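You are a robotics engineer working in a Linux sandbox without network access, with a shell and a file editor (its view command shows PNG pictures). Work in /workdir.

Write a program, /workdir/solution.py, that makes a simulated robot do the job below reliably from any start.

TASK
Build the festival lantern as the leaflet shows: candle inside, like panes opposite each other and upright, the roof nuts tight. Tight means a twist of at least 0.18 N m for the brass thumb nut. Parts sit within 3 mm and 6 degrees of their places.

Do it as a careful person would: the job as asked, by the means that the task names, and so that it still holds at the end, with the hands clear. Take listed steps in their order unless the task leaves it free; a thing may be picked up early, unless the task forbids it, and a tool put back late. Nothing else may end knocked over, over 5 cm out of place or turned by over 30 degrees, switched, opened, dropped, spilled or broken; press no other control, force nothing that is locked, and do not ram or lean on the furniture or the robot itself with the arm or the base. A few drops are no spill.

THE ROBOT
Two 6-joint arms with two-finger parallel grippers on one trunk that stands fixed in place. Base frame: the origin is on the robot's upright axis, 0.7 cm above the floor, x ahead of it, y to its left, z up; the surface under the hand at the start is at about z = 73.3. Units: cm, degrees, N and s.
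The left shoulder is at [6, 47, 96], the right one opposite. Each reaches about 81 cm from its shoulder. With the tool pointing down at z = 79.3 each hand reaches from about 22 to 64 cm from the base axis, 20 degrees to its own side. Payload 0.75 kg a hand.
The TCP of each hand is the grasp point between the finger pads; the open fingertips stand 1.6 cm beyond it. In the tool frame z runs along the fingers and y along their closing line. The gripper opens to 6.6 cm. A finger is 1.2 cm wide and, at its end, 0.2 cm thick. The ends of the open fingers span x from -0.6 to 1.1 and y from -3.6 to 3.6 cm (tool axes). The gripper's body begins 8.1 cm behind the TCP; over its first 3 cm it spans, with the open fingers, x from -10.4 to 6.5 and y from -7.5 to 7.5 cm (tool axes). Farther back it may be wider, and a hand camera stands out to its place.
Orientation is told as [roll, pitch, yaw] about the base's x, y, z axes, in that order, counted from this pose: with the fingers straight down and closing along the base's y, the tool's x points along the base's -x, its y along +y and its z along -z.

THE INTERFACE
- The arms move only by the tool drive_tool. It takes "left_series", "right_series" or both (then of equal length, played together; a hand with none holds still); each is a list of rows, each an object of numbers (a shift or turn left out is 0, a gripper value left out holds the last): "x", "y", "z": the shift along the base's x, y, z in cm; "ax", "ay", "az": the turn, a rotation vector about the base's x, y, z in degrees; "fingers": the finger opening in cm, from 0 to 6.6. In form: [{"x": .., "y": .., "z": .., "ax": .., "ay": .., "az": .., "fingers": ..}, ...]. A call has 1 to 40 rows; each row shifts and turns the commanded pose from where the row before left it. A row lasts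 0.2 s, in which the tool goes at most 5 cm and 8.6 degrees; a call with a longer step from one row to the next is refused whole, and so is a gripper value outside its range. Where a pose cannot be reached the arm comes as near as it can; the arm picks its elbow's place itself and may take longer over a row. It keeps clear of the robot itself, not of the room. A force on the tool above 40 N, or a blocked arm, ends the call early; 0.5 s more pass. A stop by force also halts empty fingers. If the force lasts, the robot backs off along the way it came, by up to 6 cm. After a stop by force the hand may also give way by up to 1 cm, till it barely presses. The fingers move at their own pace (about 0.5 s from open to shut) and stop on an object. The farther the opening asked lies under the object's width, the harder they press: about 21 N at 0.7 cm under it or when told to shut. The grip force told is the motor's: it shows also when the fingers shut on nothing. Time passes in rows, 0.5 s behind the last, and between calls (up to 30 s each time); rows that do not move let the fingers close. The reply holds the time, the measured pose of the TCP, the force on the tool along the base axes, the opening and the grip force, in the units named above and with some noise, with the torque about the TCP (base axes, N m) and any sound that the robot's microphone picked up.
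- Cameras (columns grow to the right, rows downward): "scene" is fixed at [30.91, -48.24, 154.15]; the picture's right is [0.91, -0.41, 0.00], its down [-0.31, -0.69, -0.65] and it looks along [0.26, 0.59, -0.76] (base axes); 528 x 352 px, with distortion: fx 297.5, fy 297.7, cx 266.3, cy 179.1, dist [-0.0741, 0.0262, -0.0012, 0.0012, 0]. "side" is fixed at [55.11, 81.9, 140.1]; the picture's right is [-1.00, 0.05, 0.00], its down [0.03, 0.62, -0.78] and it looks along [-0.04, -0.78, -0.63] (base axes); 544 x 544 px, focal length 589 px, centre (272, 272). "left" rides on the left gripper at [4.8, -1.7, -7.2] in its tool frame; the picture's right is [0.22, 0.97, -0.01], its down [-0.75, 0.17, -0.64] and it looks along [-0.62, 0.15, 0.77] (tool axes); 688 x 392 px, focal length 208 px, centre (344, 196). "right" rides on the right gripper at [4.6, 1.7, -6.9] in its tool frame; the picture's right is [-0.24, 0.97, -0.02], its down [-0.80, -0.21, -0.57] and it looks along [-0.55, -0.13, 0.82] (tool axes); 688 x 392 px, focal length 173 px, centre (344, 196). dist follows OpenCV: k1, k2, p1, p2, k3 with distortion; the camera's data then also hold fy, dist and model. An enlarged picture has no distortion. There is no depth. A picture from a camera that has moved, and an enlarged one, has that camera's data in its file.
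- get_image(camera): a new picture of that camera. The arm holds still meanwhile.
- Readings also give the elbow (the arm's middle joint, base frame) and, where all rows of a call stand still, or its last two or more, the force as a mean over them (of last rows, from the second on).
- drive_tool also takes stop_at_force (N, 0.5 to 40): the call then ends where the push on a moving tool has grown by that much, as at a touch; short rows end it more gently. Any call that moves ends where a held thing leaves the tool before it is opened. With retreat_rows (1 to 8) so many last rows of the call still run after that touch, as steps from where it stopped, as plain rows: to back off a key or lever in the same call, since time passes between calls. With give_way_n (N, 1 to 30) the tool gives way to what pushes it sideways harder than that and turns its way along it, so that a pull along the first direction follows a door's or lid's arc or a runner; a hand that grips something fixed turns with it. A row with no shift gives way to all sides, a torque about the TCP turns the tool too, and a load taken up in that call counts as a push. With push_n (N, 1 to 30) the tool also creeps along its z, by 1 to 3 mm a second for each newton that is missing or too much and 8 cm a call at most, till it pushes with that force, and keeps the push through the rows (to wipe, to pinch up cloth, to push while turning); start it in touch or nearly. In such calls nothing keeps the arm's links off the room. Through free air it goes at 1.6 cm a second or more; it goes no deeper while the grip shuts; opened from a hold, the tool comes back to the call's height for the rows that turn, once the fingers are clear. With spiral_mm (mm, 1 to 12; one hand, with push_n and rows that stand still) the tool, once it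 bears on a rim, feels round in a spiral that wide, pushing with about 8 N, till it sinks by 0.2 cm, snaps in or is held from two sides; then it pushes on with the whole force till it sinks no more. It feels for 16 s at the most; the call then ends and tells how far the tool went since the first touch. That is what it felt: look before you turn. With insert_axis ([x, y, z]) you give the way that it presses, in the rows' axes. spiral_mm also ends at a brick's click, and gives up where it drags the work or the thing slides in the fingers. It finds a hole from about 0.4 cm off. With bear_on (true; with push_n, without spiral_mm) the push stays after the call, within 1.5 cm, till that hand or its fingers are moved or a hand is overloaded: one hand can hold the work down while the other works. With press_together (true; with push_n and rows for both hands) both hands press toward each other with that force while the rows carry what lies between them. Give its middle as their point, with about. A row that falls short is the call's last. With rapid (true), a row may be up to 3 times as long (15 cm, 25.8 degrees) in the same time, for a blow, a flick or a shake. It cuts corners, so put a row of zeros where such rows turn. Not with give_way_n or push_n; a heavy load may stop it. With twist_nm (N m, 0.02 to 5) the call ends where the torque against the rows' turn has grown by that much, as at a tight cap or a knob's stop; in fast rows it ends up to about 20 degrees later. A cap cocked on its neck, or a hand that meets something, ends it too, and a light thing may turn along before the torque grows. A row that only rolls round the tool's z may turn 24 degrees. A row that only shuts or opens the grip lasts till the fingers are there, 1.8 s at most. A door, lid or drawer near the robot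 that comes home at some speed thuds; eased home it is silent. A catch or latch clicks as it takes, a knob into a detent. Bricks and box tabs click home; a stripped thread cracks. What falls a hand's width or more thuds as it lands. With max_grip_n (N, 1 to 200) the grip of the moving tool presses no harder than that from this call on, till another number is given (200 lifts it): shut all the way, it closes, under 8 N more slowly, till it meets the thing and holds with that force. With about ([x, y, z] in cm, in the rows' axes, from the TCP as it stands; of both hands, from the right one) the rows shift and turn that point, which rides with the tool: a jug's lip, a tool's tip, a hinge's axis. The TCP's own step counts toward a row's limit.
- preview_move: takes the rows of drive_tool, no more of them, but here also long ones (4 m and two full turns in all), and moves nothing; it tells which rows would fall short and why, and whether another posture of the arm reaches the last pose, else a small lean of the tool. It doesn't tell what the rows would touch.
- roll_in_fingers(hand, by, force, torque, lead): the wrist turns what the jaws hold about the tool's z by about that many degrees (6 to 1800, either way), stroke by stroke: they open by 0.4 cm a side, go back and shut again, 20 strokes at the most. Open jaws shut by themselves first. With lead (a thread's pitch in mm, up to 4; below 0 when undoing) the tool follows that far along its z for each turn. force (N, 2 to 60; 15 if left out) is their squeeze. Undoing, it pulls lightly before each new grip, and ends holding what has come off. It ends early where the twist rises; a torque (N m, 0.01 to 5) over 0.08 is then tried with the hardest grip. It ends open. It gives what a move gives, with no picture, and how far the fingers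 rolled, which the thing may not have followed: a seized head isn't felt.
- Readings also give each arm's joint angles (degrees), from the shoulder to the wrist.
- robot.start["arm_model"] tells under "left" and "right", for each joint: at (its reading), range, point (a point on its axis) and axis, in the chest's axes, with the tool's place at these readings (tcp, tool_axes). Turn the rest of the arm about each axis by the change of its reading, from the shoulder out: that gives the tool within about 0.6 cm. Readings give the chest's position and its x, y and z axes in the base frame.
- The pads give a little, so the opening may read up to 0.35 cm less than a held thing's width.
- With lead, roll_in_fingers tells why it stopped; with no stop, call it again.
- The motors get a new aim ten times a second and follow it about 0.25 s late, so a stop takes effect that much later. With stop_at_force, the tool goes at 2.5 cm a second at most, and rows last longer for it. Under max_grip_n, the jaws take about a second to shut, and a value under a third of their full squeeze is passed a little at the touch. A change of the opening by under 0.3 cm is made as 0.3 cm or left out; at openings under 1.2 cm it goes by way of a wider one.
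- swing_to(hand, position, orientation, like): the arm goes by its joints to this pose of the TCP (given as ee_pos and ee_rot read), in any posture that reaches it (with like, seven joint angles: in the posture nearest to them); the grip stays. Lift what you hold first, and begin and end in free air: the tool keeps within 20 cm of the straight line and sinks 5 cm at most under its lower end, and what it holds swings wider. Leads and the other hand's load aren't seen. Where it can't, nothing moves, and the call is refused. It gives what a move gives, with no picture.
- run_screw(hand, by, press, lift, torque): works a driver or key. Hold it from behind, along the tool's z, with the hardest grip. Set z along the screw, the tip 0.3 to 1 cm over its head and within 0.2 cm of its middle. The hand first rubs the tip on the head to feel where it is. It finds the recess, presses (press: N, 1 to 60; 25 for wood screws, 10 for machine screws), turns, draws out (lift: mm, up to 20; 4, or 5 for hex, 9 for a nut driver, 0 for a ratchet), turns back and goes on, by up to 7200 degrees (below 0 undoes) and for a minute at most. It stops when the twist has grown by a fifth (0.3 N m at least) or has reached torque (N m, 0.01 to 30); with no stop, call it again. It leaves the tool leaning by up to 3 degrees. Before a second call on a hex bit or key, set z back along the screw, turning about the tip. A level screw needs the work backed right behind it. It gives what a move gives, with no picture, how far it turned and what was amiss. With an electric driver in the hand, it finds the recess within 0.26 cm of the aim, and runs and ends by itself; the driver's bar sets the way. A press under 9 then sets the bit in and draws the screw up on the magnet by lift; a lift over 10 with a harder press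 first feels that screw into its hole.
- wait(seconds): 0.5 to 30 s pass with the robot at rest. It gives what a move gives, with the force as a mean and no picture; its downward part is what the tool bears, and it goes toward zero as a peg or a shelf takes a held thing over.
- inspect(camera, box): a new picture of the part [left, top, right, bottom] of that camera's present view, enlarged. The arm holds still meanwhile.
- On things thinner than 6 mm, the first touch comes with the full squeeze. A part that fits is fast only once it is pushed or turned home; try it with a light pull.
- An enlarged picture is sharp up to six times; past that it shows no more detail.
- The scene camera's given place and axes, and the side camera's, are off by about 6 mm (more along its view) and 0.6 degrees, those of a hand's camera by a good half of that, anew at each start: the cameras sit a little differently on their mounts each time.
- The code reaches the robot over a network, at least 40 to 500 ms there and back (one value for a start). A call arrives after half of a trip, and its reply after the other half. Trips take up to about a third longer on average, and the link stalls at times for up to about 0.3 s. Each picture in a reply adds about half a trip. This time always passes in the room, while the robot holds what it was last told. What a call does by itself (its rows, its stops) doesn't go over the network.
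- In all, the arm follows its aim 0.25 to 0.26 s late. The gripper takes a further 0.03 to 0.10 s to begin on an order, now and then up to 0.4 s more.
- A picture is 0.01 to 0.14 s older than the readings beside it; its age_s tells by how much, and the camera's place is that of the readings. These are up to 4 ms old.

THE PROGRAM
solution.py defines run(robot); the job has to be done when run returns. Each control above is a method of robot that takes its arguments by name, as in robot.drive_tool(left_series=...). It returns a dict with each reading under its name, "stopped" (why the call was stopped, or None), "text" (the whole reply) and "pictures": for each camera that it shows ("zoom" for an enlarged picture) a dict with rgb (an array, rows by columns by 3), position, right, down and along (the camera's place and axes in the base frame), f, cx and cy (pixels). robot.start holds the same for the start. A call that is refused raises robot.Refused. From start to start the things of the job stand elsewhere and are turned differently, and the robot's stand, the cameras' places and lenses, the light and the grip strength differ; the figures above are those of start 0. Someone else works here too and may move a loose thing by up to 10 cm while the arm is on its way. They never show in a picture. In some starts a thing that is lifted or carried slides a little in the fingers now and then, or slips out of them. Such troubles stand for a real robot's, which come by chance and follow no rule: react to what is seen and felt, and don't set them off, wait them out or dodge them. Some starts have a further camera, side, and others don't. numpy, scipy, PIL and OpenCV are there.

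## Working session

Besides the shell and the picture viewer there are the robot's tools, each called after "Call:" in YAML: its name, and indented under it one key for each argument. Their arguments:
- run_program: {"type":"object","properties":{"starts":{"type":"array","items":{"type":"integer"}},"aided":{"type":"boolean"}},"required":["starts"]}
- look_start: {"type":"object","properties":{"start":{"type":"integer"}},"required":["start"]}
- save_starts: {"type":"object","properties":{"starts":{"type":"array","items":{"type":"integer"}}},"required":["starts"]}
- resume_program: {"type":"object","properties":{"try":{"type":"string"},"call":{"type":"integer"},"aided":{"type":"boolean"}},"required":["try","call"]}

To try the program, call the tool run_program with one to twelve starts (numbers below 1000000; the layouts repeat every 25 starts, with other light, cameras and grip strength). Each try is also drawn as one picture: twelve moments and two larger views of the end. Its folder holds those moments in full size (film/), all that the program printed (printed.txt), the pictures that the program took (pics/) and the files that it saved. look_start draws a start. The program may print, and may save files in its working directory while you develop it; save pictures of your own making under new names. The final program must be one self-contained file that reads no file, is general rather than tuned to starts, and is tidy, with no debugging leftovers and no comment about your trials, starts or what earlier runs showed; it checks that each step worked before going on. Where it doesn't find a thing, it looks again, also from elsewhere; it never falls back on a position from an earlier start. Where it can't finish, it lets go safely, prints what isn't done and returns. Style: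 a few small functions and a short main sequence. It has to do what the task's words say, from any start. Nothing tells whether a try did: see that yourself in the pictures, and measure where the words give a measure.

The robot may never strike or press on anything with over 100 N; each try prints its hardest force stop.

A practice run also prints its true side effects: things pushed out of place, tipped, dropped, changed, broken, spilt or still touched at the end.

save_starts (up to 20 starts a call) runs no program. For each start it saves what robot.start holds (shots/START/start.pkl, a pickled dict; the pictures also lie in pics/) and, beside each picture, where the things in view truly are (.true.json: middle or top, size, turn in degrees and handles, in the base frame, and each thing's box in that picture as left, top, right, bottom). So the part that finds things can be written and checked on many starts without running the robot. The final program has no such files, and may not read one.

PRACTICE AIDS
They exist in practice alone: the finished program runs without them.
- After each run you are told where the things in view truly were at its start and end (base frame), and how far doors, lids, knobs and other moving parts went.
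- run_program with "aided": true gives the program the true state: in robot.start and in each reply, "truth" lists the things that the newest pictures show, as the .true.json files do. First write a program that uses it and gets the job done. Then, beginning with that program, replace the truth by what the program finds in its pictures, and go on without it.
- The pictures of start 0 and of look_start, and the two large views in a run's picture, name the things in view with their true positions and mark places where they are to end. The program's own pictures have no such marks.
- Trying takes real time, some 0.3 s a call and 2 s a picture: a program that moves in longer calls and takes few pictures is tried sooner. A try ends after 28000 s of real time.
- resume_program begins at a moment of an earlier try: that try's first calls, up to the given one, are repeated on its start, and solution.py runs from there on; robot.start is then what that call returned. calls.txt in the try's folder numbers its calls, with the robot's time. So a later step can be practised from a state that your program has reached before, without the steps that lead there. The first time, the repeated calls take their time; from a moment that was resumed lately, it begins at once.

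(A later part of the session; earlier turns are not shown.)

```bash
cd /workdir && cat src/h_plan.py && cat dev/build.sh dev/debug.py dev/tplan.py
```

```text
# ---------------------------------------------------------------- planning

STATION = np.array([30, 4])  # where both hands reach all over the lantern
LEANS, FALLEN_LEANS = sorted(range(-40, 51, 5), key=abs), sorted(range(-95, 96, 5), key=abs)


def opening_for(part):
    return max(2.9, KINDS[part.name].width * part.scale + 1.8)


def hand_for(part):
    left, right = finger_poses(opening_for(part))
    return WRIST.joined(FINGER, left).joined(FINGER, right)


def effort(bench, arm, hand, obstacles, tool, lift=0.0, tipping=0):
    """How awkward a pose of the tool is; infinite if it is blocked or, also when lifted, out of reach."""
    eased = arm.eased(tool, tipping)
    if eased is None or arm.eased(raised(tool, lift), tipping + 1) is None:
        return np.inf
    near = obstacles[length(obstacles - tool[:3, 3]) < 20]
    ground = near[:, 2].min(initial=bench.table)
    room = min(hand.clearance(eased, near), 2 * (carry(eased, hand.corners)[:, 2].min() - ground))
    if room < 0.1:
        return np.inf
    forearm, roll = np.abs(arm.posture(eased))[[3, 5]]
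    strain = 0.1 * forearm + 0.03 * roll + 20 * max(0, roll - 158)
    return strain + 4 * length(step_between(tool, eased)[3:]) + 60 * max(0, 0.8 - room)


def plan_carry(bench, arm, part, target, entry):
    """The easiest way for an arm to take a part to a target: its cost, the grasp, and the part's like pose for it."""
    hand, obstacles = hand_for(part), bench.obstacles()
    turns = [pose(turn=(0, 0, yaw)) for yaw in range(0, 360, part.shape.period or 15)]
    ends = [pose(), pose((0, 0, POST_HEIGHT), (180, 0, 0))] if part.shape is POST else [pose()]
    like_poses = [part.pose @ end @ turn for end in ends for turn in turns]
    tipping, leans = 30 if part.shape is PANE else 0, FALLEN_LEANS if part.fallen else LEANS
    best = (np.inf, None, None)
    for lean, heading in itertools.product(leans, range(0, 90 if part.shape is ROOF else 1, 15)):
        if abs(lean) > best[0]:
            break
        grasp = hand_pose((0, 0, KINDS[part.name].grasp * part.scale), heading, lean) @ inverse(PAD)
        picks = [effort(bench, arm, hand, obstacles, like @ grasp, 2, tipping) for like in like_poses]
        if abs(lean) + min(picks) < best[0]:
            puts = [effort(bench, arm, hand, obstacles, target @ turn @ grasp, entry + 2) for turn in turns]
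            if (cost := abs(lean) + min(picks) + min(puts)) < best[0]:
                put = turns[np.argmin(puts)]
                best = (cost, put @ grasp, like_poses[np.argmin(picks)] @ put.T)
    return best


def choose(bench, options, entry=0.0):
    """The easiest of the options (arm, part, target), and its grasp."""
    plans = [(*plan_carry(bench, *option, entry), *option) for option in options]
    cost, grasp, like_pose, arm, part, target = min(plans, key=lambda plan: plan[0])
    if cost == np.inf:
        raise OutOfReach(f"no hand can take the {part.name} there")
    part.pose = like_pose
    DEBUG("plan", part.name, arm.side, part.spot, "cost", cost, "lean", 180 - tilt_of(grasp), arm.posture(part.pose @ grasp), arm.posture(target @ grasp))
    return arm, part, target, grasp


def free_spots(bench, arm, part, keep_off):
    """Bare places on the table, well within the arm's reach and away from the given points, the best one first."""
    spots = np.array(list(itertools.product(range(27, 50), range(-50, 51))))
    busy = ndimage.maximum_filter(ndimage.gaussian_filter(bench.clutter, 4), 25)
    cost = (length(spots - (31, 26 * arm.sign)) + 1800 * busy[tuple(((spots - MAP_CORNER) / CELL).astype(int).T)]
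            + 10 * np.maximum(0, part.shape.radius + 5 - KDTree(bench.obstacles(part)[:, :2]).query(spots)[0])
            + 10 * np.maximum(0, part.shape.radius + 21 - KDTree(keep_off).query(spots)[0]))
    return [upright((*spot, bench.table), 30 * rank) for rank, spot in enumerate(spots[cost.argsort()[:160:8]])]


def trail(base, rod, goal, bend):
    """The poses that the base takes when one of its rods is drawn along a curve toward a goal for the base."""
    middle, first = base.spot @ [1, 1j], carry(base.placed, (*rod, 0))[:2] @ [1, 1j]
    reach, goal = abs(first - middle), goal @ [1, 1j]
    bulge = (middle + goal) / 2 + (goal - middle) * (0.6 * abs(bend) + 1j * bend)
    last = goal + reach * np.exp(1j * np.angle(goal - (middle + 2 * bulge) / 3))
    share = np.linspace(0, 1, 25)
    way = (1 - share) ** 2 * first + 2 * share * (1 - share) * bulge + share ** 2 * last
    headings = [np.angle(first - middle)]
    for step in np.diff(way):
        headings.append(headings[-1] + (step * np.exp(-1j * headings[-1])).imag / (2 * reach))
    middles, yaws = way - reach * np.exp(1j * np.array(headings)), np.degrees(headings - headings[0])
    return [upright((at.real, at.imag, base.pose[2, 3]), yaw_of(base.pose) + yaw) for at, yaw in zip(middles, yaws)]


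def room_along(way, scale, points):
    """How far the points lie from the base's plate in each pose of its way."""
    return np.array([np.abs(carry(inverse(at), points)[:, :2]).max(1).min() for at in way]) - 7.8 * scale


def room_to_stand(at, scale):
    """How far the lantern's posts are from the robot's own stand, with the base in the given pose."""
    return (box(6.6 * scale) @ at[0, :2]).min() + at[0, 3] - STAND_EDGE[0, 0]


def walls_effort(bench, station):
    """How awkward the worst of the panes' places is for the hand by the board, with the base at a station."""
    arm = bench.nearest(bench.board.spot)
    top = np.array([0, 5.5, FLOOR + POST_HEIGHT + KINDS["red pane"].grasp]) * bench.lantern.scale + (0, 0.7, 2)
    return max(next((abs(lean) for lean, heading in itertools.product(LEANS, (0, 180)) if arm.eased(
        station @ pose(turn=(0, 0, side)) @ hand_pose(top, heading, lean) @ inverse(PAD), 0) is not None), 200)
               for side in range(0, 360, 90))


def plan_hold(bench, part, handle, way, obstacles, limit=np.inf):
    """The easiest hold, under a limit, on a part's handle as it slides along a way: its cost, the arm and the grasp."""
    hand, best = hand_for(part), (limit, None, None)
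    for lean, heading, arm in itertools.product(range(5, 51, 5), range(0, 360, 90), bench.arms):
        grasp = hand_pose(np.r_[handle, KINDS[part.name].grasp] * part.scale, heading, lean) @ inverse(PAD)
        cost = lean / 3
        for at in way[::3]:
            if cost < best[0]:
                cost += effort(bench, arm, hand, np.r_[obstacles, replace(part, pose=at).points], at @ grasp) / 20
        if cost < best[0]:
            best = (cost, arm, grasp)
    return best


def plan_drag(bench):
    """How to draw the base to the station: the arm, its grasp on a rod, the base's way and the nuts that lie in it."""
    base, nuts = bench.lantern, [part for part in bench.loose if part.shape is NUT]
    fixed, ways = bench.obstacles(base, *nuts), []
    low = fixed[fixed[:, 2] < bench.table + 2.5]
    for rod in sorted(RODS, key=lambda rod: length(carry(base.placed, (*rod, 0))[:2] - STATION))[:2]:
        for *shift, bend in itertools.product(range(-6, 1), range(-10, 3, 2), np.linspace(-0.7, 0.7, 15)):
            way = trail(base, rod, STATION + shift, bend)
            room, end = room_along(way, base.scale, low), way[-1][:2, 3]
            blocking = [nut for nut in nuts
                        if room_along(way[::2], base.scale, nut.points)[1:].min() < 1.5 or length(nut.spot - end) < 19]
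            squeeze = np.minimum(2.5, room[0] + np.arange(len(way)) * 0.2) - room
            too_near = max(0, STATION[0] - 3.5 - end[0], *(1.1 - room_to_stand(at, base.scale) for at in way[12:]))
            cost = (2 * length(end - STATION) + 100 * too_near + 30 * squeeze.max(initial=0)
                    + 4 * len(blocking) + abs(wrapped(yaw_of(way[-1]) - yaw_of(way[0]))) / 10 + 5 * abs(bend))
            ways.append((cost, rod, way, blocking))
    best = (np.inf,)
    for cost, rod, way, blocking in sorted(ways, key=lambda option: option[0]):
        if cost > best[0]:
            break
        cost += walls_effort(bench, way[-1])
        holding, arm, grasp = plan_hold(bench, base, rod, way, fixed, best[0] - cost)
        if arm:
            best = (cost + holding, arm, grasp, way, blocking)
    if best[0] == np.inf:
        raise OutOfReach("no hand can draw the base near")
    DEBUG("drag", best[0], best[1].side, "lean", 180 - tilt_of(best[2]), base.spot, yaw_of(base.pose), best[3][-1][:2, 3], yaw_of(best[3][-1]), len(best[4]), room_along(best[3], base.scale, low).min(), walls_effort(bench, best[3][-1]), min(room_to_stand(at, base.scale) for at in best[3]))
    return best[1:]
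#!/bin/bash
cd /workdir; cat src/*.py dev/debug.py "$@" > solution.py && python3 -m py_compile solution.py && echo built


import pickle, time, os, traceback
np.set_printoptions(suppress=True, precision=2, linewidth=200)
_LOG, _VIEWS, _FITS, _CHECK, _SHAPES = [], [], [], [], {}
def DEBUG(*a):
    _LOG.append(' '.join(('%.2f' % x if isinstance(x, float) else str(x)) for x in a))
_print = print
def print(*a):
    DEBUG('PRINT', *a); _print(*a)
def TRACE(arm, rows, options):
    r = arm.reply
    extra = [l for l in r['text'].split('\n') if not l.startswith(('time', 'left', 'right', 'chest', 'stops so'))]
    _LOG.append('    %s t%.1f %s n%d %s lag%s gap %.2f %.0fN F%s %s %s %s' % ('!' if extra or r['stopped'] else '.', r['time'], arm.side[0], len(rows), arm.tool[:3, 3], arm.order - arm.sag - arm.angles, arm.gap, r[arm.side + '_finger_force'], r[arm.side + '_ft_force'], 'T%.2f' % arm.twist, 'STOPPED ' + r['stopped'] if r['stopped'] else '', extra or ''))
_vi = View.__init__
def _v(self, arm, picture):
    _vi(self, arm, picture); self.n = len(_VIEWS); _LOG.append('    . view %d %s f=%.0f' % (self.n, arm.side, self.focal))
    _VIEWS.append(dict(arm=arm.side, gap=self.gap, rgb=cv2.imencode('.png', self.rgb)[1], focal=self.focal, centre=self.centre, angles=self.angles, size=self.size, n=self.n, camera=self.camera)); _ARMS[arm.side] = arm
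View.__init__ = _v
_ARMS = {}
def arm_state(a):
    return copy.deepcopy({k: v for k, v in a.__dict__.items() if k not in ('robot', 'chain', 'load')} | dict(chain=a.chain.__dict__))
def dump(**more):
    open('debug.txt', 'w').write('\n'.join(_LOG) + '\n')
    pickle.dump(dict(fits=_FITS, arms={h: arm_state(a) for h, a in _ARMS.items()}, views=_VIEWS, **more), open('dump.pkl', 'wb'))
    pickle.dump(_CHECK, open('check.pkl', 'wb'))
_fit = fit
def _pd(p): return dict(p.__dict__, shape=p.shape.__dict__)
def fit(part, views, spread, others=(), *a, **k):
    new, score = _fit(part, views, spread, others, *a, **k)
    for v in views: _VIEWS[v.n]['camera'] = v.camera
    _FITS.append((_pd(part), [v.n for v in views], spread, [_pd(o) for o in others if o is not part], _pd(new), score))
    _LOG.append('    . fit %d' % (len(_FITS) - 1))
    return new, score
def CHECKPOINT(bench, name):
    t = max(a.reply['time'] for a in bench.arms); DEBUG('== step', len(_CHECK), name, 't', t, 'real', int(time.time() - _T0))
    _CHECK.append(dict(t=t, arms=[arm_state(a) for a in bench.arms], parts=[_pd(p) for p in bench.parts], table=getattr(bench, 'table', 0), clutter=getattr(bench, 'clutter', 0), done=bench.done, home=bench.board_home))
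_run = run
def run(robot):
    global _T0
    _T0 = time.time()
    try: _run(robot)
    except Exception: print(traceback.format_exc()[-900:])
    finally: DEBUG('real', int(time.time() - _T0)); dump()
exec(open('/workdir/dev/load.py').read())
import time
class Fake:
    Refused=KeyError
    def __init__(s,st): s.start=st
    def swing_to(s,**k): return s.start
def fake_bench(s):
    b=Bench(Fake(pickle.load(open(f'/workdir/shots/{s}/start.pkl','rb'))));T=truth(s);k=T['base'][0]['size'][0]/15.6
    b.lantern=Part('base',BASE,tp(T['base'][0]),k);b.table=b.lantern.pose[2,3];b.clutter=np.zeros(MAP_CELLS)
    for n,m in(('candle','candle'),('post','post'),('red','red pane'),('yellow','yellow pane'),('roof','roof'),('nut','nut')):
        for t in T.get(n,[]):
            if all(length(p.spot-t['centre'][:2])>1 for p in b.loose): b.loose.append(Part(m,KINDS[m].shape,tp(t),k))
    pa=[p for p in b.loose if p.shape is PANE];yw=np.median([wrapped(yaw_of(p.pose)+90,180)-90 for p in pa]);far=max(pa,key=lambda p:p.spot[0])
    b.board=Part('board',BOARD,upright((*far.spot,b.table),yw)@pose((-4.5*k,-8.8*k,0)),k)
    return b
if __name__=='__main__':
  for s in map(int,sys.argv[1:]):
    out=[];t0=time.time()
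    def DEBUG(*a):
        if a[0]=='plan': out.append('%s%s:%d/%d'%(a[1][:2],a[2][0].upper(),a[7]+.5,a[5]))
        if a[0]=='board': out.append('BOARD %s lean%.0f %s'%(a[1][:2].round(1),a[2],a[3].round()))
        if a[0]=='drag': out.append('drag %.0f %s lean%.0f ->%s turn %.0f nuts%d room %.1f walls%d stand %.1f'%(a[1],a[2][0],a[4],a[7].round(1),wrapped(a[8]-a[6]),a[9],a[10],a[11],a[12]))
    try:
        b=fake_bench(s)
        def aside(p,ko):
            out.append('[aside');a,p,t,g=choose(b,[(a,p,free_spots(b,a,p,ko)[0]) for a in b.arms]);p.pose=t;out.append(str(p.spot)+']')
        arm,g,way,bl=plan_drag(b)
        for n in bl: aside(n,[a[:2,3] for a in way])
        b.lantern.pose=way[-1]
        def slide(b,arm,part,grasp,way):
            for p in b.loose:
                if p.shape is PANE: p.pose=way[-1]@inverse(way[0])@p.pose
            part.pose=way[-1]
        def pick_up(b,arm,part,g):
            if part.shape is PANE: out.append('c%.0f'%length(cant(arm.eased(raised(part.pose@g,1)),part.pose@g)))
            b.loose.remove(part)
        def set_aside(b,p,ko): aside(p,ko)
        b.take_stock=lambda:0
        for name,place in LEAFLET:
            if any(p.name==name for p in b.loose): fetch(b,name,raised(place,THREAD*(name=='nut')))
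            b.done+=1;b.lantern.shape=built(b.done)
        if b.board_home is not None: move_board(b,b.board_home)
    except Failure as e: out.append('FAIL '+str(e))
    print(s,' '.join(out),'%.0fs'%(time.time()-t0))
```

```bash
cd /workdir && cat src/i_work.py
```

```text
# ---------------------------------------------------------------- looking at the work

# How far a part may be from where it is thought to be: shift (3), turn (3) and scale.
STANDING, LEANING = np.array([(0.6, 0.6, 0.35, 0.3, 0.3, 3, 0), (0.6, 0.6, 0.35, 2.5, 0.3, 3, 0)])
CARRIED, PINCHED = np.array([(0.3, 0.3, 1.3, 4, 4, 2, 0), (0.3, 0.3, 0.5, 2, 2, 0, 0)])
RESTING, SEATED = np.array([(0.25, 0.25, 0.05, 0.2, 0.2, 1, 0), (0.15, 0.15, 0.5, 0.5, 0.5, 2, 0)])
DRAWN, FALLEN = np.array([(1.8, 1.8, 0.4, 0.3, 0.3, 10, 0), (0.6, 0.6, 0.6, 2.5, 2.5, 0.3, 0)])


def measure(bench, part, views, spread, least):
    """Brings a part's pose up to date; it must show at least the given share of its edges."""
    spread = spread * (1, 1, 1, 1, 1, part.shape.period > 0, 1)
    found, agreement = fit(part, views, spread, bench.parts)
    farther, better = fit(part, views, 3 * spread, bench.parts, 600)
    if better > agreement + 0.06:
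        DEBUG("  WIDE", agreement, better)
        found, agreement = farther, better
    DEBUG("  measure", part.name, "%.2f" % agreement, step_between(pose(), inverse(part.pose) @ found.pose), found.pose[:3, 3])
    if agreement < least:
        raise Failure(f"the {part.name} is not where it was")
    part.pose = found.pose


def lookout(bench, arm, turn):
    """A pose in which the arm's camera sees the lantern between the fingertips, well clear of the other hand."""
    middle, eye = np.r_[bench.lantern.spot, bench.table + 13], arm.seat[:3, 3]
    other_hand = KDTree(carry(bench.other(arm).tool, [(0, 0, -8), (0, 0, -20)])[:, :2])
    for distance in range(34, 50):
        ahead = eye + distance * unit((-1.5, 0, 1.55) - eye)
        tool = hand_pose(middle, arm.bearing(middle) + turn * arm.sign, 22) @ pose(-ahead)
        if other_hand.query(carry(tool, WRIST.edges[:, 0])[:, :2])[0].min() > 14:
            break
    return tool


def watch(bench, arm, *details, spread=STANDING):
    """Measures the lantern from two sides; gives these views and enlarged ones of the details (sets of points)."""
    lantern, arc = bench.lantern, [lookout(bench, arm, turn) for turn in np.linspace(10, -54, 9)]
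    if length((arc[-1] - arm.tool)[:3, 3]) < length((arc[0] - arm.tool)[:3, 3]):
        arc.reverse()
    arm.travel(arc[0], bench.ceiling)
    views = [arm.look(points) for points in (lantern.corners, *details)]
    arm.follow([arm.posture(tool) for tool in arc[1:]])
    views += [arm.look(points) for points in (lantern.corners, *details)]
    lantern.pose = upright(lantern.pose[:3, 3], yaw_of(lantern.pose))
    measure(bench, lantern, views, spread, 0.3)
    return views


def sight(bench, arm, place):
    """Measures the load and the lantern together; gives the tool's pose that would put the load at the place.

    A nut shows well only to the hand that holds it, so then both hands have an equal say in the lantern's pose.
    """
    part, lantern = arm.load, bench.lantern
    part.pose = arm.tool @ arm.hold
    if part.shape is NUT:
        watch(bench, bench.other(arm))
        views, watched = [arm.look(), arm.look(carry(bench.seat(place), part.shape.corners * 2.5))], lantern.pose
        measure(bench, lantern, views, RESTING, 0.3)
        lantern.pose = nudged(watched, step_between(watched, lantern.pose) / 2)
    else:
        views = watch(bench, bench.other(arm), np.r_[part.corners, part.corners - (0, 0, 4)])
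    measure(bench, part, views, PINCHED if part.shape is NUT else CARRIED, 0.3 if part.shape is CANDLE else 0.42)
    arm.hold = inverse(arm.tool) @ part.pose
    DEBUG("  seen", step_between(bench.seat(place), part.pose))
    return bench.seat(place) @ inverse(arm.hold)


def seated(bench, name, place, play=0.0):
    """Whether a part of this name is seen at a place of the lantern, or up to `play` above it."""
    arm = max(bench.arms, key=lambda arm: length(arm.tool[:2, 3] - bench.lantern.spot))
    part = Part(name, KINDS[name].shape, bench.seat(place), bench.lantern.scale)
    views = watch(bench, arm, part.corners)
    rest = replace(bench.lantern, shape=built(bench.done))
    found, agreement = fit(replace(part, pose=bench.seat(place)), views, SEATED, [rest])
    DEBUG("  seated", name, agreement, step_between(bench.seat(place), found.pose))
    x, y, z = (found.pose - bench.seat(place))[:3, 3]
    return agreement > 0.34 and np.hypot(x, y) < 0.3 and -0.4 < z < 0.3 + play


# ---------------------------------------------------------------- handling

STRAIGHT_REACH = 59  # how far from its shoulder an upright hand can still lift a pane
JAMMING_CANT = 9  # a pane that is gripped more askew than this jams in its rails


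def sink(arm, goal, start, force=4.5):
    """Lowers the tool from over `start` above the goal in small steps till it bears; gives how far above that is."""
    height = start + 0.3
    while height > -0.7:
        arm.move(raised(goal, height), pace=0.25, free=height > start - 0.1)
        above = ((arm.tool - goal) @ arm.hold)[2, 3]
        DEBUG("   down", height, ((arm.tool - goal) @ arm.hold)[:3, 3], arm.push)
        if arm.push > force or height < min(above - 0.65, start - 0.1):
            break
        height -= np.clip(min(0.22 + (start - height) / 4, 0.6 * height), 0.3, 1.2)
    return above


def reach_for(bench, arm, part, grasp):
    """Closes in on a part from above, looking at it on the way, till the fingers stand beside it."""
    bench.park(bench.other(arm))
    views, over = [], raised(part.pose @ grasp, 8)
    aside = min((over @ pose((5, y, 0)) for y in (5, -5)), key=lambda tool: abs(arm.distance(tool[:3, 3]) - 42))
    for tool in (arm.above(aside, bench.ceiling), over):
        arm.travel(tool, bench.ceiling)
        views.append(arm.look(part.corners))
    measure(bench, part, views, FALLEN if part.fallen else LEANING if part.shape is PANE else STANDING, 0.42)
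    arm.move(raised(part.pose @ grasp, 3.2), pace=0.6, fingers=opening_for(part))
    measure(bench, part, [arm.look(part.corners)], RESTING, 0.47)
    for height in (2, 1.2, 0.5, 0):
        arm.move(raised(part.pose @ grasp, height))
        if arm.push > 12:
            raise Failure(f"the fingers met something above the {part.name}")
    DEBUG("  at grasp", step_between(part.pose @ grasp @ PAD, arm.tool @ PAD), arm.push)


def grip(arm, part):
    arm.set_fingers(0)
    DEBUG("  grip", part.name, arm.gap, KINDS[part.name].width * part.scale)
    if not -0.25 < arm.gap - KINDS[part.name].width * part.scale < 0.4:
        raise Failure(f"the fingers missed the {part.name}")


def cant(tool, straight):
    """The turn that would make the tool's fingers close along the same line as in the straight pose."""
    sine = np.cross(tool[:3, 1], straight[:3, 1])
    return unit(sine) * np.degrees(np.arcsin(length(sine)))


def pick_up(bench, arm, part, grasp):
    """Grips a part and lifts it; a pane is first held lightly, so that it can settle between the pads."""
    reach_for(bench, arm, part, grasp)
    if part.shape is PANE:
        arm.set_fingers(0, squeeze=7)
    else:
        grip(arm, part)
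    squared = nudged(arm.tool @ PAD, np.r_[0, 0, 0, cant(arm.tool, part.pose @ grasp)])
    straight_up = arm.line(arm.tool, raised(arm.tool, 2.5))
    arm.load, arm.hold = part, PAD @ inverse(squared) @ part.pose
    arm.hold[1, 3] = 0
    part.origin, part.pivot = part.pose, pose((inverse(arm.hold) @ PAD)[:3, 3])
    arm.follow(straight_up[1:], pace=0.5)
    grip(arm, part)


def let_go(arm, part):
    arm.set_fingers(opening_for(part))
    arm.load, arm.hold = None, PAD
    arm.move(raised(arm.tool, 4), pace=0.6)


def set_down(bench, arm, target):
    """Stands the load on the table."""
    part, goal = arm.load, target @ inverse(arm.hold)
    arm.travel(raised(goal, 3), bench.ceiling)
    sink(arm, goal, 1.5)
    let_go(arm, part)
    part.pose = target


def set_aside(bench, part, keep_off):
    """Stands a part on a free spot from which it is easy to take; for a fallen one, not every spot will do."""
    options = [(arm, part, spot) for arm in bench.arms
               for spot in free_spots(bench, arm, part, keep_off)[:None if part.fallen else 1]]
    arm, part, target, grasp = choose(bench, options, part.fallen * (bench.ceiling - bench.table))
    pick_up(bench, arm, part, grasp)
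    set_down(bench, arm, target)


def slide(bench, arm, part, grasp, way):
    """Grips a part and slides it along a way on the table, in short steps from which the arm learns the pull."""
    reach_for(bench, arm, part, grasp)
    grip(arm, part)
    offset, free_sag = step_between(way[0], part.pose), arm.sag.copy()
    for at in way[1:]:
        part.pose = nudged(at, offset)
        arm.follow([arm.posture(part.pose @ grasp)], pace=0.5)
        DEBUG("   dragged", step_between(part.pose @ grasp, arm.tool), arm.gap)
    arm.sag = free_sag
    let_go(arm, part)


def move_board(bench, goal):
    """Slides the board to a goal by the empty rails next to its middle."""
    board, step = bench.board, step_between(bench.board.pose, goal) * (1, 1, 0, 0, 0, 1)
    way = [nudged(board.pose, step * share) for share in np.linspace(0, 1, 10)]
    slot = min(SLOTS[1:3], key=lambda slot: carry(board.placed, (0, slot, 0))[0])
    _, arm, grasp = plan_hold(bench, board, (0.5, slot), way, bench.obstacles(board))
    if not arm:
        raise OutOfReach("no hand can slide the board")
    DEBUG("board", step, 180 - tilt_of(grasp), arm.posture(way[0] @ grasp))
    slide(bench, arm, board, grasp, way)
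    bench.take_stock()
    if length(bench.board.spot - goal[:2, 3]) > 2:
        raise Failure("the board has not come along")


def draw_board(bench, arm, pane):
    """Draws the board toward the arm's shoulder, clear of the lantern, till the pane can be gripped straight."""
    board, pull = bench.board, max(3, arm.distance(pane.spot) - STRAIGHT_REACH)
    if bench.board_home is None:
        bench.board_home = board.pose
    shifts = carry(pose(turn=(0, 0, arm.bearing(pane.spot))), [(-pull, aside * arm.sign, 0) for aside in range(6)])
    shift = max(shifts, key=lambda shift: min(3, BOARD.clearance(board.placed, bench.lantern.points - shift)))
    move_board(bench, pose(shift) @ board.pose)


def fetch(bench, name, place):
    """Picks up a part of this name so that it can go into a place on the lantern; gives the arm that has it."""
    parts = [part for part in bench.loose if part.name == name]
    if not parts:
        raise Failure(f"no {name} is to be seen")
    options, entry = list(itertools.product(bench.arms, parts, [bench.seat(place)])), KINDS[name].entry * parts[0].scale
    try:
        arm, part, _, grasp = choose(bench, options, entry)
    except OutOfReach:
        set_aside(bench, parts[0], [bench.lantern.spot])
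        arm, part, _, grasp = choose(bench, options, entry)
    if length(cant(arm.eased(raised(part.pose @ grasp, 1)), part.pose @ grasp)) > JAMMING_CANT:
        with contextlib.suppress(OutOfReach):
            draw_board(bench, arm, part)
            return fetch(bench, name, place)
    pick_up(bench, arm, part, grasp)
    return arm


def dithered(goal, count, radius):
    """The count-th of some poses that are spread evenly round the goal."""
    return pose((radius * np.cos(2.4 * count), radius * np.sin(2.4 * count), 0)) @ goal


def finds_stud(arm, goal):
    """Dabs the nut on the stud's end, first beside its hole and then ever wider round it, till it sinks lower."""
    end = sink(arm, goal @ pose((0, 0.5, 0)), 0.8)
    limit = np.clip(end - 0.13, 0.15, 0.36)
    DEBUG("  stud end", end)
    return any(sink(arm, dithered(goal, dab, 0.08 * dab ** 0.5), 0.8) < limit for dab in range(9))


def slides_in(arm, goal, entry):
    """Lowers the load; one that binds when well on its way could lift the lantern, so it goes on in a slack grip."""
    above = sink(arm, goal, entry + 0.3)
    if binds := 0.35 < above < entry - 2.8:
        arm.set_fingers(0, squeeze=2)
        DEBUG("  slack", above, arm.gap, arm.push)
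        sink(arm, goal, above, force=9)
    return binds or above < 0.35


def insert(bench, arm, place):
    """Lowers the load into a place on the lantern, sighting anew whenever it does not go in."""
    part = arm.load
    entry, goal = KINDS[part.name].entry * part.scale, bench.seat(place) @ inverse(arm.hold)
    arm.travel(raised(goal, entry + 3), bench.ceiling)
    for attempt in range(8):
        arm.move(raised(goal, entry + 1.6))
        arm.move(raised(goal, entry + 1.1))
        goal = dithered(sight(bench, arm, place), attempt, 0.1 * max(0, attempt - 1) ** 0.5)
        if finds_stud(arm, goal) if part.shape is NUT else slides_in(arm, goal, entry):
            bench.loose.remove(part)
            return let_go(arm, part)
    raise Failure(f"the {part.name} does not go in")


# ---------------------------------------------------------------- the steps of the job

THREAD, PITCH = 0.55, 0.1
FIRM, TIGHT = 0.24, 0.28  # twists in N m as the wrist reads them, which is with about 0.03 of its own friction


def drag(bench):
    """Clears the base's way of nuts and slides it by a rod."""
    arm, grasp, way, blocking = plan_drag(bench)
    for nut in blocking:
        set_aside(bench, nut, [at[:2, 3] for at in way])
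    slide(bench, arm, bench.lantern, grasp, way)


def within_reach(bench):
    base = bench.lantern
    return (length(base.spot - STATION) < 13 and room_to_stand(base.pose, base.scale) > 0.2
            and walls_effort(bench, base.pose) <= max(LEANS))


def draw_near(bench):
    """Brings the base to where both hands reach all over it, and makes the two arms agree on its place."""
    if not within_reach(bench):
        drag(bench)
    bench.stand_back()
    places = []
    for arm in bench.arms:
        watch(bench, arm, spread=DRAWN)
        places.append(bench.lantern.pose[:3, 3])
    for arm, place in zip(bench.arms, places):
        arm.correct(arm.errors + np.r_[np.zeros(12), np.mean(places, 0) - place])
    bench.lantern.pose[:3, 3] = np.mean(places, 0)
    if not within_reach(bench):
        raise Failure("the base has not come within reach")


def turn_hand(arm, middle, end, **how):
    """Turns the upright hand about the middle of its pads, to a heading that counts from the arm's direction."""
    start = wrapped(yaw_of(arm.tool @ FINGERS_DOWN) - arm.bearing(middle))
    headings = arm.bearing(middle) + np.linspace(start, end, int(abs(end - start) / 5) + 2)[1:]
    arm.follow([arm.posture(hand_pose(middle, heading) @ inverse(PAD)) for heading in headings], **how)


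def stroke(arm, middle, heading):
    """Turns the gripped nut clockwise till it is tight, the fingers slip or the wrist is at its end; gives the twist."""
    start, most = heading, 0
    while heading > -155 and most < TIGHT and (most < FIRM or arm.twist > most - 0.06):
        step = 13 if arm.twist < 0.1 and heading < start - 14 else 2.5
        turn_hand(arm, middle, heading - step, pace=4, free=False)
        heading, most = heading - step, max(most, arm.twist)
        if arm.twist > 0.1: DEBUG("   twist", heading, arm.twist, arm.gap, arm.push, (arm.tool @ PAD)[:3, 3] - middle)
    DEBUG("   stroke", (arm.tool @ PAD)[:3, 3] - middle, arm.push, most)
    return most


def screw_down(bench, place, free_strokes):
    """Turns the nut that sits on a stud, stroke by stroke, till two strokes in a row have found it tight."""
    nut = Part("nut", NUT, bench.seat(raised(place, THREAD)), bench.lantern.scale)
    arm = bench.nearest(nut.spot)
    nut.pose = upright(nut.pose[:3, 3], arm.bearing(nut.spot))
    reach_for(bench, arm, nut, hand_pose((0, 0, 0.9), 0) @ inverse(PAD))
    middle, heading, twists = carry(nut.pose, (0, 0, 0.9)), 0, [0]
    for count in range(14):
        grip(arm, nut)
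        if count < free_strokes:
            turn_hand(arm, middle, -160, pace=1.5, free=False)
        else:
            twists.append(stroke(arm, middle, heading))
        if min(twists[-2:]) >= FIRM:
            return let_go(arm, nut)
        arm.set_fingers(opening_for(nut))
        middle[2], heading = max(bench.seat(place)[2, 3] + 0.9, middle[2] - PITCH), 160
        turn_hand(arm, middle + (0, 0, 0.4), heading, pace=1.5)
        turn_hand(arm, middle, heading)
    raise Failure("a nut does not come tight")


def mount_next(bench):
    """Builds in the leaflet's next part and checks that it sits; goes on from where an earlier go ended."""
    name, place = LEAFLET[bench.done]
    CHECKPOINT(bench, name)
    play = THREAD if name == "nut" else 0
    arm = next((arm for arm in bench.arms if arm.load), None)
    if afresh := arm or name not in bench.missing or not seated(bench, name, place, play):
        bench.lantern.shape = built(bench.done)
        insert(bench, arm or fetch(bench, name, raised(place, play)), raised(place, play))
    if name == "nut":
        screw_down(bench, place, 6 if afresh else 0)
    bench.lantern.shape = built(bench.done + 1)
    if not seated(bench, name, place):
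        raise Failure(f"the {name} does not sit in its place")
    bench.done += 1


def tidy_up(bench):
    """Puts the board back if it was drawn near, and takes the hands away."""
    if bench.board_home is not None:
        move_board(bench, bench.board_home)
    bench.stand_back()


def persist(bench, step):
    """Does a step; after a mishap it takes stock of the table again and has another go."""
    for go in range(5):
        try:
            if go or not bench.board:
                bench.take_stock()
            return step(bench)
        except bench.mishaps as mishap:
            print(f"Mishap: {mishap}.")
    raise Failure("one step went wrong too often")


def give_up(bench):
    """Puts back what the hands hold and tells what is not done."""
    print("Not built in:", ", ".join(name for name, _ in LEAFLET[bench.done:]))
    with contextlib.suppress(*bench.mishaps):
        bench.stand_back()
        for arm in (arm for arm in bench.arms if arm.load):
            set_down(bench, arm, arm.load.origin)
            bench.park(arm)


def run(robot):
    bench = Bench(robot)
    try:
        persist(bench, draw_near)
        for _ in LEAFLET:
            persist(bench, mount_next)
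        persist(bench, tidy_up)
    except Failure:
        give_up(bench)
```

```bash
cd /workdir && cat src/c_calib.py src/d_shapes.py src/g_bench.py
```

```text
# ---------------------------------------------------------------- calibration

# How far an arm's joint zeros (6), its camera's seat (shift 3, turn 3) and its place (3) may be off.
CALIBRATION_SPREAD = np.tile([0.8, 0.4, 0.6, 3, 2, 6, 0.35, 0.35, 0.4, 0.3, 0.3, 0.01, 0.4, 0.4, 0.4], 2)


def landmarks(view):
    """Rays through the distinctive spots of a picture, and what each spot looks like."""
    grey = cv2.cvtColor(view.rgb, cv2.COLOR_RGB2GRAY)
    grey = cv2.resize(cv2.convertScaleAbs(grey, alpha=130 / np.percentile(grey, 70)), None, fx=2, fy=2,
                      interpolation=cv2.INTER_CUBIC)
    spots, looks = cv2.SIFT_create(1500, contrastThreshold=0.015).detectAndCompute(grey, None)
    pixels = (np.array([spot.pt for spot in spots]) + 0.25) / 2
    rays = np.c_[(pixels - view.centre) / view.focal, np.ones(len(pixels))]
    free = ~behind_fingers(view, carry(view.camera, rays * 30))
    return unit(rays[free]), np.sqrt(looks / looks.sum(1, keepdims=True))[free]


def like_spots(first, second):
    """The index pairs of the spots that look clearly most alike in two pictures."""
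    distance = 1 - first @ second.T
    best, runner_up = np.partition(distance, 1, axis=1)[:, :2].T
    a, b = np.arange(len(first)), distance.argmin(1)
    return np.c_[a, b][(best < 0.55 * runner_up) & (distance.argmin(0)[b] == a)]


def calibrate(arms, views):
    """Finds the joints' zeros and the cameras' seats that make the rays of all pictures meet."""
    rays, looks = zip(*map(landmarks, views))
    counts = [len(bundle) for bundle in rays]
    rays, owner, first = np.concatenate(rays), np.repeat(range(len(views)), counts), np.cumsum([0, *counts])
    pairs = np.concatenate([like_spots(looks[i], looks[j]) + first[[i, j]]
                            for i, j in itertools.combinations(range(len(views)), 2)])

    def lines(x, spots):
        for arm, errors in zip(arms, x.reshape(2, -1)):
            arm.correct(errors)
        for view in views:
            view.camera = view.arm.camera(view.angles)
        cameras = np.array([view.camera for view in views])[owner[spots]]
        return cameras[:, :3, 3], np.einsum("nij,nj->ni", cameras[:, :3, :3], rays[spots])

    def pair_misses(x):
        (eye_a, a), (eye_b, b) = lines(x, pairs[:, 0]), lines(x, pairs[:, 1])
        plane_a, plane_b = np.cross(eye_a - eye_b, a), np.cross(eye_a - eye_b, b)
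        return np.degrees((plane_a * b).sum(1) / length(np.c_[plane_a, plane_b]))

    def meeting(x):
        eyes, ways = lines(x, spots)
        across = np.eye(3) - ways[:, None] * ways[:, :, None]
        points = np.linalg.solve((members @ across.reshape(-1, 9)).reshape(-1, 3, 3) + 1e-9 * np.eye(3),
                                 (members @ np.einsum("nij,nj->ni", across, eyes))[..., None])[track, :, 0]
        return points, np.degrees(unit(points - eyes) - ways)

    x = np.zeros(len(CALIBRATION_SPREAD))
    for tolerance in np.geomspace(6, 0.1, 12):
        misses, jacobian = slopes(pair_misses, x)
        x = fit_step(x, misses, jacobian, 0.2 / (tolerance ** 2 + misses ** 2), CALIBRATION_SPREAD)
    for tolerance in (0.6, 0.4, 0.25, 0.15, 0.1, 0.1, 0.1, 0.1):
        spots, links = np.unique(pairs[np.abs(pair_misses(x)) < 0.25], return_inverse=True)
        graph = sparse.coo_array((np.ones(len(links)), links.T), shape=(len(spots),) * 2)
        track = sparse.csgraph.connected_components(graph, directed=False)[1]
        members = sparse.csr_array((np.ones(len(track)), (track, range(len(track)))))
        misses, jacobian = slopes(lambda x: meeting(x)[1].ravel(), x)
        worst = ndimage.maximum(length(misses.reshape(-1, 3)), track, track)
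        weights = (tolerance / (tolerance ** 2 + worst ** 2 / 4)) ** 2
        x = fit_step(x, misses, jacobian, np.repeat(weights, 3), CALIBRATION_SPREAD)
    DEBUG("calib", len(pairs), len(spots), (worst < 0.3).mean(), np.bincount(np.bincount(track[worst < 0.3]))[2:8], "\n", x.reshape(2, 15))


# ---------------------------------------------------------------- shapes

def box(x, y=None):
    return np.array([(1, -1), (1, 1), (-1, 1), (-1, -1)]) * (x, x if y is None else y)


def disc(radius, sides=24, phase=0.0):
    angles = (np.arange(sides) + phase) * 2 * np.pi / sides
    return radius * np.c_[np.cos(angles), np.sin(angles)]


class Solid:
    """A body spanned by outlines at rising heights.

    Its `edges` are rows of: point, direction, the normals of the two faces that meet there.
    Its `planes` bound its convex hull; a hollow one is a bore, which hides nothing.
    """

    def __init__(self, *levels, at=(0, 0), hollow=False, spacing=0.4):
        rings = np.array([np.c_[outline + np.array(at), np.full(len(outline), z)] for outline, z in levels])
        rings = rings[:, ::-1] if hollow else rings
        ahead = np.roll(rings, -1, 1)
        sides = unit(np.cross(ahead[:-1] - rings[:-1], rings[1:] - rings[:-1]))
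        up = np.broadcast_to([0.0, 0, 1], sides[:1].shape)
        faces = np.concatenate([-up, sides, up])
        across = np.stack([rings, ahead, faces[:-1], faces[1:]], 2).reshape(-1, 4, 3)
        along = np.stack([rings[:-1], rings[1:], np.roll(sides, 1, 1), sides], 2).reshape(-1, 4, 3)
        edges = []
        for a, b, first, second in across[-len(rings[0]):] if hollow else np.concatenate([across, along]):
            count = max(1, round(length(b - a) / spacing))
            edges += [(a + (b - a) * (k + 0.5) / count, unit(b - a), first, second) for k in range(count)]
        self.edges, self.corners = np.array(edges), rings.reshape(-1, 3)
        self.planes = None if hollow else np.unique(ConvexHull(self.corners).equations.round(5), axis=0)


class Shape:
    """Solids that look the same after a turn by `period` (0 if round) and have a telling rim at the height `rim`."""

    def __init__(self, *solids, rim=0.0, period=0):
        self.rim, self.period = rim, period
        self.edges = np.concatenate([solid.edges for solid in solids])
        self.corners = np.concatenate([solid.corners for solid in solids])
        self.hulls = [solid.planes for solid in solids if solid.planes is not None]
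        self.height, self.radius = self.corners[:, 2].max(), length(self.corners[:, :2]).max()

    def moved(self, at):
        shape = copy.copy(self)
        shape.edges, shape.corners = self.edges @ at[:3, :3].T, carry(at, self.corners)
        shape.edges[:, 0] += at[:3, 3]
        shape.hulls = [planes @ inverse(at) for planes in self.hulls]
        return shape

    def joined(self, other, at):
        """This shape with another one built on at the given pose."""
        both, other = copy.copy(self), other.moved(at)
        both.edges, both.corners = np.r_[self.edges, other.edges], np.r_[self.corners, other.corners]
        both.hulls = self.hulls + other.hulls
        return both

    def clearance(self, placed, points):
        """About how far the nearest of the points lies outside this shape, so placed."""
        local = carry(inverse(placed), points).T
        return min((planes[:, :3] @ local + planes[:, 3:]).max(0).min(initial=99) for planes in self.hulls)

    def hides(self, placed, eye, points, margin=-0.03):
        """Which points this shape, so placed, hides from the eye."""
        eye, points = carry(inverse(placed), eye), carry(inverse(placed), points)
        hidden = np.zeros(len(points), bool)
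        for planes in self.hulls:
            rates = planes[:, :3] @ (points - eye).T + 1e-9
            crossings = (margin - planes @ np.r_[eye, 1])[:, None] / rates
            hidden |= np.where(rates < 0, crossings, 0).max(0) < np.where(rates > 0, crossings, 1).min(0)
        return hidden


# The parts at their usual size; the lantern's scale is measured.
RODS, FLOOR, POST_HEIGHT, EAVES, SLOTS = box(5.5), 2.2, 11.5, 0.6, (-9, -3, 3, 9)
GROOVED = np.concatenate([np.array([(1.1, -1.1), (1.1, -0.25), (0.7, -0.25), (0.7, 0.25), (1.1, 0.25)])
                          @ pose(turn=(0, 0, -angle))[:2, :2] for angle in range(0, 360, 90)])
BASE = Shape(Solid((box(7.8), 0), (box(7.8), 1.1), (box(7.2), FLOOR)),
             Solid((disc(2.42), FLOOR), (disc(2.42), 3.1)), Solid((disc(2.12), FLOOR), (disc(2.12), 3.1), hollow=True),
             *[Solid((box(0.4), FLOOR), (box(0.4), 12.85), (box(0.27), 13.5), at=rod) for rod in RODS],
             *[Solid((disc(0.3, 12), 13.5), (disc(0.3, 12), 15.05), (disc(0.21, 12), 15.2), at=rod, spacing=0.15)
               for rod in RODS], rim=FLOOR, period=90)
POST = Shape(Solid((GROOVED, 0), (GROOVED, POST_HEIGHT), spacing=0.2),
             Solid((box(0.43), 0), (box(0.43), POST_HEIGHT), hollow=True, spacing=0.2), rim=POST_HEIGHT, period=90)
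PANE = Shape(Solid((box(4.72, 0.2), 0), (box(4.72, 0.2), 11.4), spacing=0.2), rim=11.4, period=180)
CANDLE = Shape(Solid((disc(1.88, 32), 0), (disc(1.88, 32), 5.5)),
               Solid((disc(0.3, 12), 5.5), (disc(0.43, 12), 6.2), (disc(0.08, 12), 7.3)), rim=5.5)
ROOF = Shape(Solid((box(7.8), 0), (box(7.8), EAVES)),
             *[Solid((disc(0.37, 12), 0), (disc(0.37, 12), EAVES), at=rod, hollow=True) for rod in RODS],
             Solid((disc(4.1, 8, 0.5), EAVES), (disc(4.1, 8, 0.5), 0.87)),
             Solid((disc(1.12), 3.85), (disc(1.12), 5.45), (disc(0.98), 5.75), (disc(0.6), 5.95), (disc(0.1), 6)),
             rim=EAVES, period=90)
NUT = Shape(Solid((disc(1.25, 32), 0), (disc(1.25, 32), 1.2), (disc(0.6, 32), 1.72), (disc(0.1, 32), 1.85)), rim=1.2)
BOARD = Shape(Solid((box(11.5, 12), 0), (box(11.5, 12), 1)),
              *[Solid((box(5.3, 0.35), 1), (box(5.3, 0.35), 2.5), at=(4.5, slot + side))
                for slot in SLOTS for side in (-0.6, 0.6)], rim=1, period=360)
FINGER = Shape(Solid((box(1.87, 0.9) + (0, 1.35), -3.4), (box(0.5, 0.05) + (0.37, 0.05), 1.55)),
               Solid((box(3.5, 2.5) + (-1, 3), -9), (box(2.65, 1.1) + (0.15, 1.65), -5), (box(2.3, 1) + (0.3, 1.45), -3.8)))
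WRIST = Shape(Solid((box(9, 8) - (2, 0), -20), (box(9, 8) - (2, 0), -8)),
              Solid((box(2.5, 4.3) + (5, 0), -8), (box(2.5, 4.3) + (5, 0), -5.3)))
STAND_EDGE = np.linspace((18, -60, 83), (18, 60, 83), 240)  # the front of the slab that carries the arms


# ---------------------------------------------------------------- the bench

@dataclass
class Kind:
    """How a kind of part is handled: the grasp's height and width, and how deep the part sinks into its seat."""

    shape: Shape
    grasp: float
    width: float
    entry: float


KINDS = {"base": Kind(BASE, 8.5, 0.8, 0), "board": Kind(BOARD, 2.2, 1.9, 0),
         "candle": Kind(CANDLE, 4.9, 3.76, 0.9), "post": Kind(POST, 10, 2.2, 13),
         "red pane": Kind(PANE, 9.7, 0.4, POST_HEIGHT), "yellow pane": Kind(PANE, 9.7, 0.4, POST_HEIGHT),
         "roof": Kind(ROOF, 4.7, 2.24, 1.5), "nut": Kind(NUT, 0.95, 2.45, 0.35)}

FEET = np.arange(-0.33, 1.5, 0.33)  # heights at which a part may be seen to rest, on the table or on the board

# The leaflet's parts in their order, each with its place on the base.
WALLS = [pose(turn=(0, 0, yaw)) @ pose((0, 5.5, FLOOR)) for yaw in (0, 180, 90, 270)]
LEAFLET = [("candle", pose((0, 0, FLOOR))), *[("post", pose((*rod, FLOOR))) for rod in RODS],
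           *zip(("red pane", "red pane", "yellow pane", "yellow pane"), WALLS),
           ("roof", pose((0, 0, FLOOR + POST_HEIGHT))),
           *[("nut", pose((*rod, FLOOR + POST_HEIGHT + EAVES))) for rod in RODS]]


def built(count):
    """The lantern's shape with so many of the leaflet's parts on it."""
    shape = BASE
    for name, place in LEAFLET[:count]:
        shape = shape.joined(KINDS[name].shape, place)
        if name == "roof":
            shape.rim = place[2, 3] + ROOF.rim
    return shape


class Bench:
    """The arms, and what is known of the things on the table."""

    def __init__(self, robot):
        self.arms = [Arm(robot, "left"), Arm(robot, "right")]
        self.lantern = self.board = self.board_home = None
        self.loose, self.done, self.surveys = [], 0, 0
        self.mishaps = (Failure, robot.Refused)

    def other(self, arm):
        return self.arms[arm is self.arms[0]]

    def nearest(self, spot):
        return min(self.arms, key=lambda arm: arm.distance(spot))

    @property
    def parts(self):
        return [part for part in (self.lantern, self.board, *self.loose) if part]

    @property
    def missing(self):
        return Counter(name for name, _ in LEAFLET[self.done:]) - Counter(part.name for part in self.loose)

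    @property
    def ceiling(self):
        """A height at which a hand or its load clears everything."""
        return self.lantern.corners[:, 2].max() + 3.5 if self.lantern else 0

    def obstacles(self, *apart_from):
        return np.concatenate([STAND_EDGE, *(part.points for part in self.parts if part not in apart_from)])

    def seat(self, place):
        """The pose of a place on the lantern."""
        return self.lantern.pose @ upright(place[:3, 3] * self.lantern.scale, yaw_of(place))

    def park(self, arm):
        arm.stand(PARK, self.ceiling)

    def stand_back(self):
        """Frees the hands of all but the loads that they still have, and parks them."""
        for arm in sorted(self.arms, key=lambda arm: -abs(arm.tool[1, 3])):
            arm.set_fingers(0 if arm.load else max(2.9, arm.gap + 1.5))
            if arm.load and arm.gap < 0.4 * KINDS[arm.load.name].width:
                arm.load, arm.hold = None, PAD
            self.park(arm)

    def survey(self):
        """Pictures of the whole table from the empty hands, each time from other places."""
        shift = np.array([-3, 3, 1, 8, -6, 0]) * np.sin(self.surveys * np.array([1, 2, 1, 4, 1, 0]))
        views = []
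        self.stand_back()
        for arm in (arm for arm in self.arms if not arm.load):
            for station in STATIONS:
                arm.stand(station + shift, self.ceiling)
                views.append(arm.look())
        if not self.surveys:
            calibrate(self.arms, views)
        self.surveys += 1
        return views

    def find_lantern(self, views):
        if self.lantern:
            found = find(self.lantern, views, [self.table], [self.lantern.scale])
        else:
            found = find(Part("base", BASE, pose()), views, np.arange(72.2, 76, 0.4), np.arange(0.895, 1.12, 0.035))
        if not found:
            raise Failure("the base is not to be seen")
        self.lantern, self.table = found[0], found[0].pose[2, 3]

    def find_loose(self, views):
        self.loose, scale = [], self.lantern.scale
        for name in ("roof", "candle", "yellow pane", "post", "nut"):
            shape = KINDS[name].shape
            most = sum(KINDS[wanted].shape is shape for wanted, _ in LEAFLET[self.done:])
            feet = self.table + (FEET if shape in (POST, PANE) else FEET[:3])
            for part in find(Part(name, shape, pose()), views, feet, [scale], most, [self.lantern, *self.loose]):
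                self.loose.append(replace(part, name="red pane") if shape is PANE and is_red(part, views) else part)

    def find_board(self, views):
        found = find(Part("board", BOARD, pose()), views, [self.table], [self.lantern.scale], 1, self.loose)
        if not found:
            raise Failure("the parts board is not to be seen")
        self.board = found[0]

    def find_fallen(self, views, name):
        """Looks for missing parts of this name that lie on their side, maybe with one end on the board."""
        shape, half, scale = KINDS[name].shape, KINDS[name].width / 2, self.lantern.scale
        shift, turn = np.array([-shape.rim / 2, 0, half]), (0, 90, 0)
        lying = shape.moved(pose(shift, turn))
        lying.rim, lying.period = (2 * half, 180) if shape is POST else (half, 360)
        for part in find(Part(name, lying, pose()), views, self.table + FEET, [scale], self.missing[name], self.parts,
                         slope=6, least=0.43):
            self.loose.append(replace(part, shape=shape, pose=part.pose @ pose(shift * scale, turn)))

    def take_stock(self):
        """Finds the lantern anew and, if both hands are empty, the loose parts; looks twice if some are missing."""
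        views = self.survey()
        self.find_lantern(views)
        if not any(arm.load for arm in self.arms):
            self.find_loose(views)
            if self.missing:
                views += self.survey()
                self.find_loose(views)
            self.find_board(views)
            for name in sorted({"candle", "post"} & set(self.missing)):
                self.find_fallen(views, name)
            self.clutter = sum(abs(fft.ifft2(level_edges(views, self.table + z))) for z in (0.5, 1.5, 3)) / len(views)
        DEBUG("stock", self.lantern.scale, [(p.name, p.pose[:3, 3].round(1).tolist()) for p in self.parts])
```

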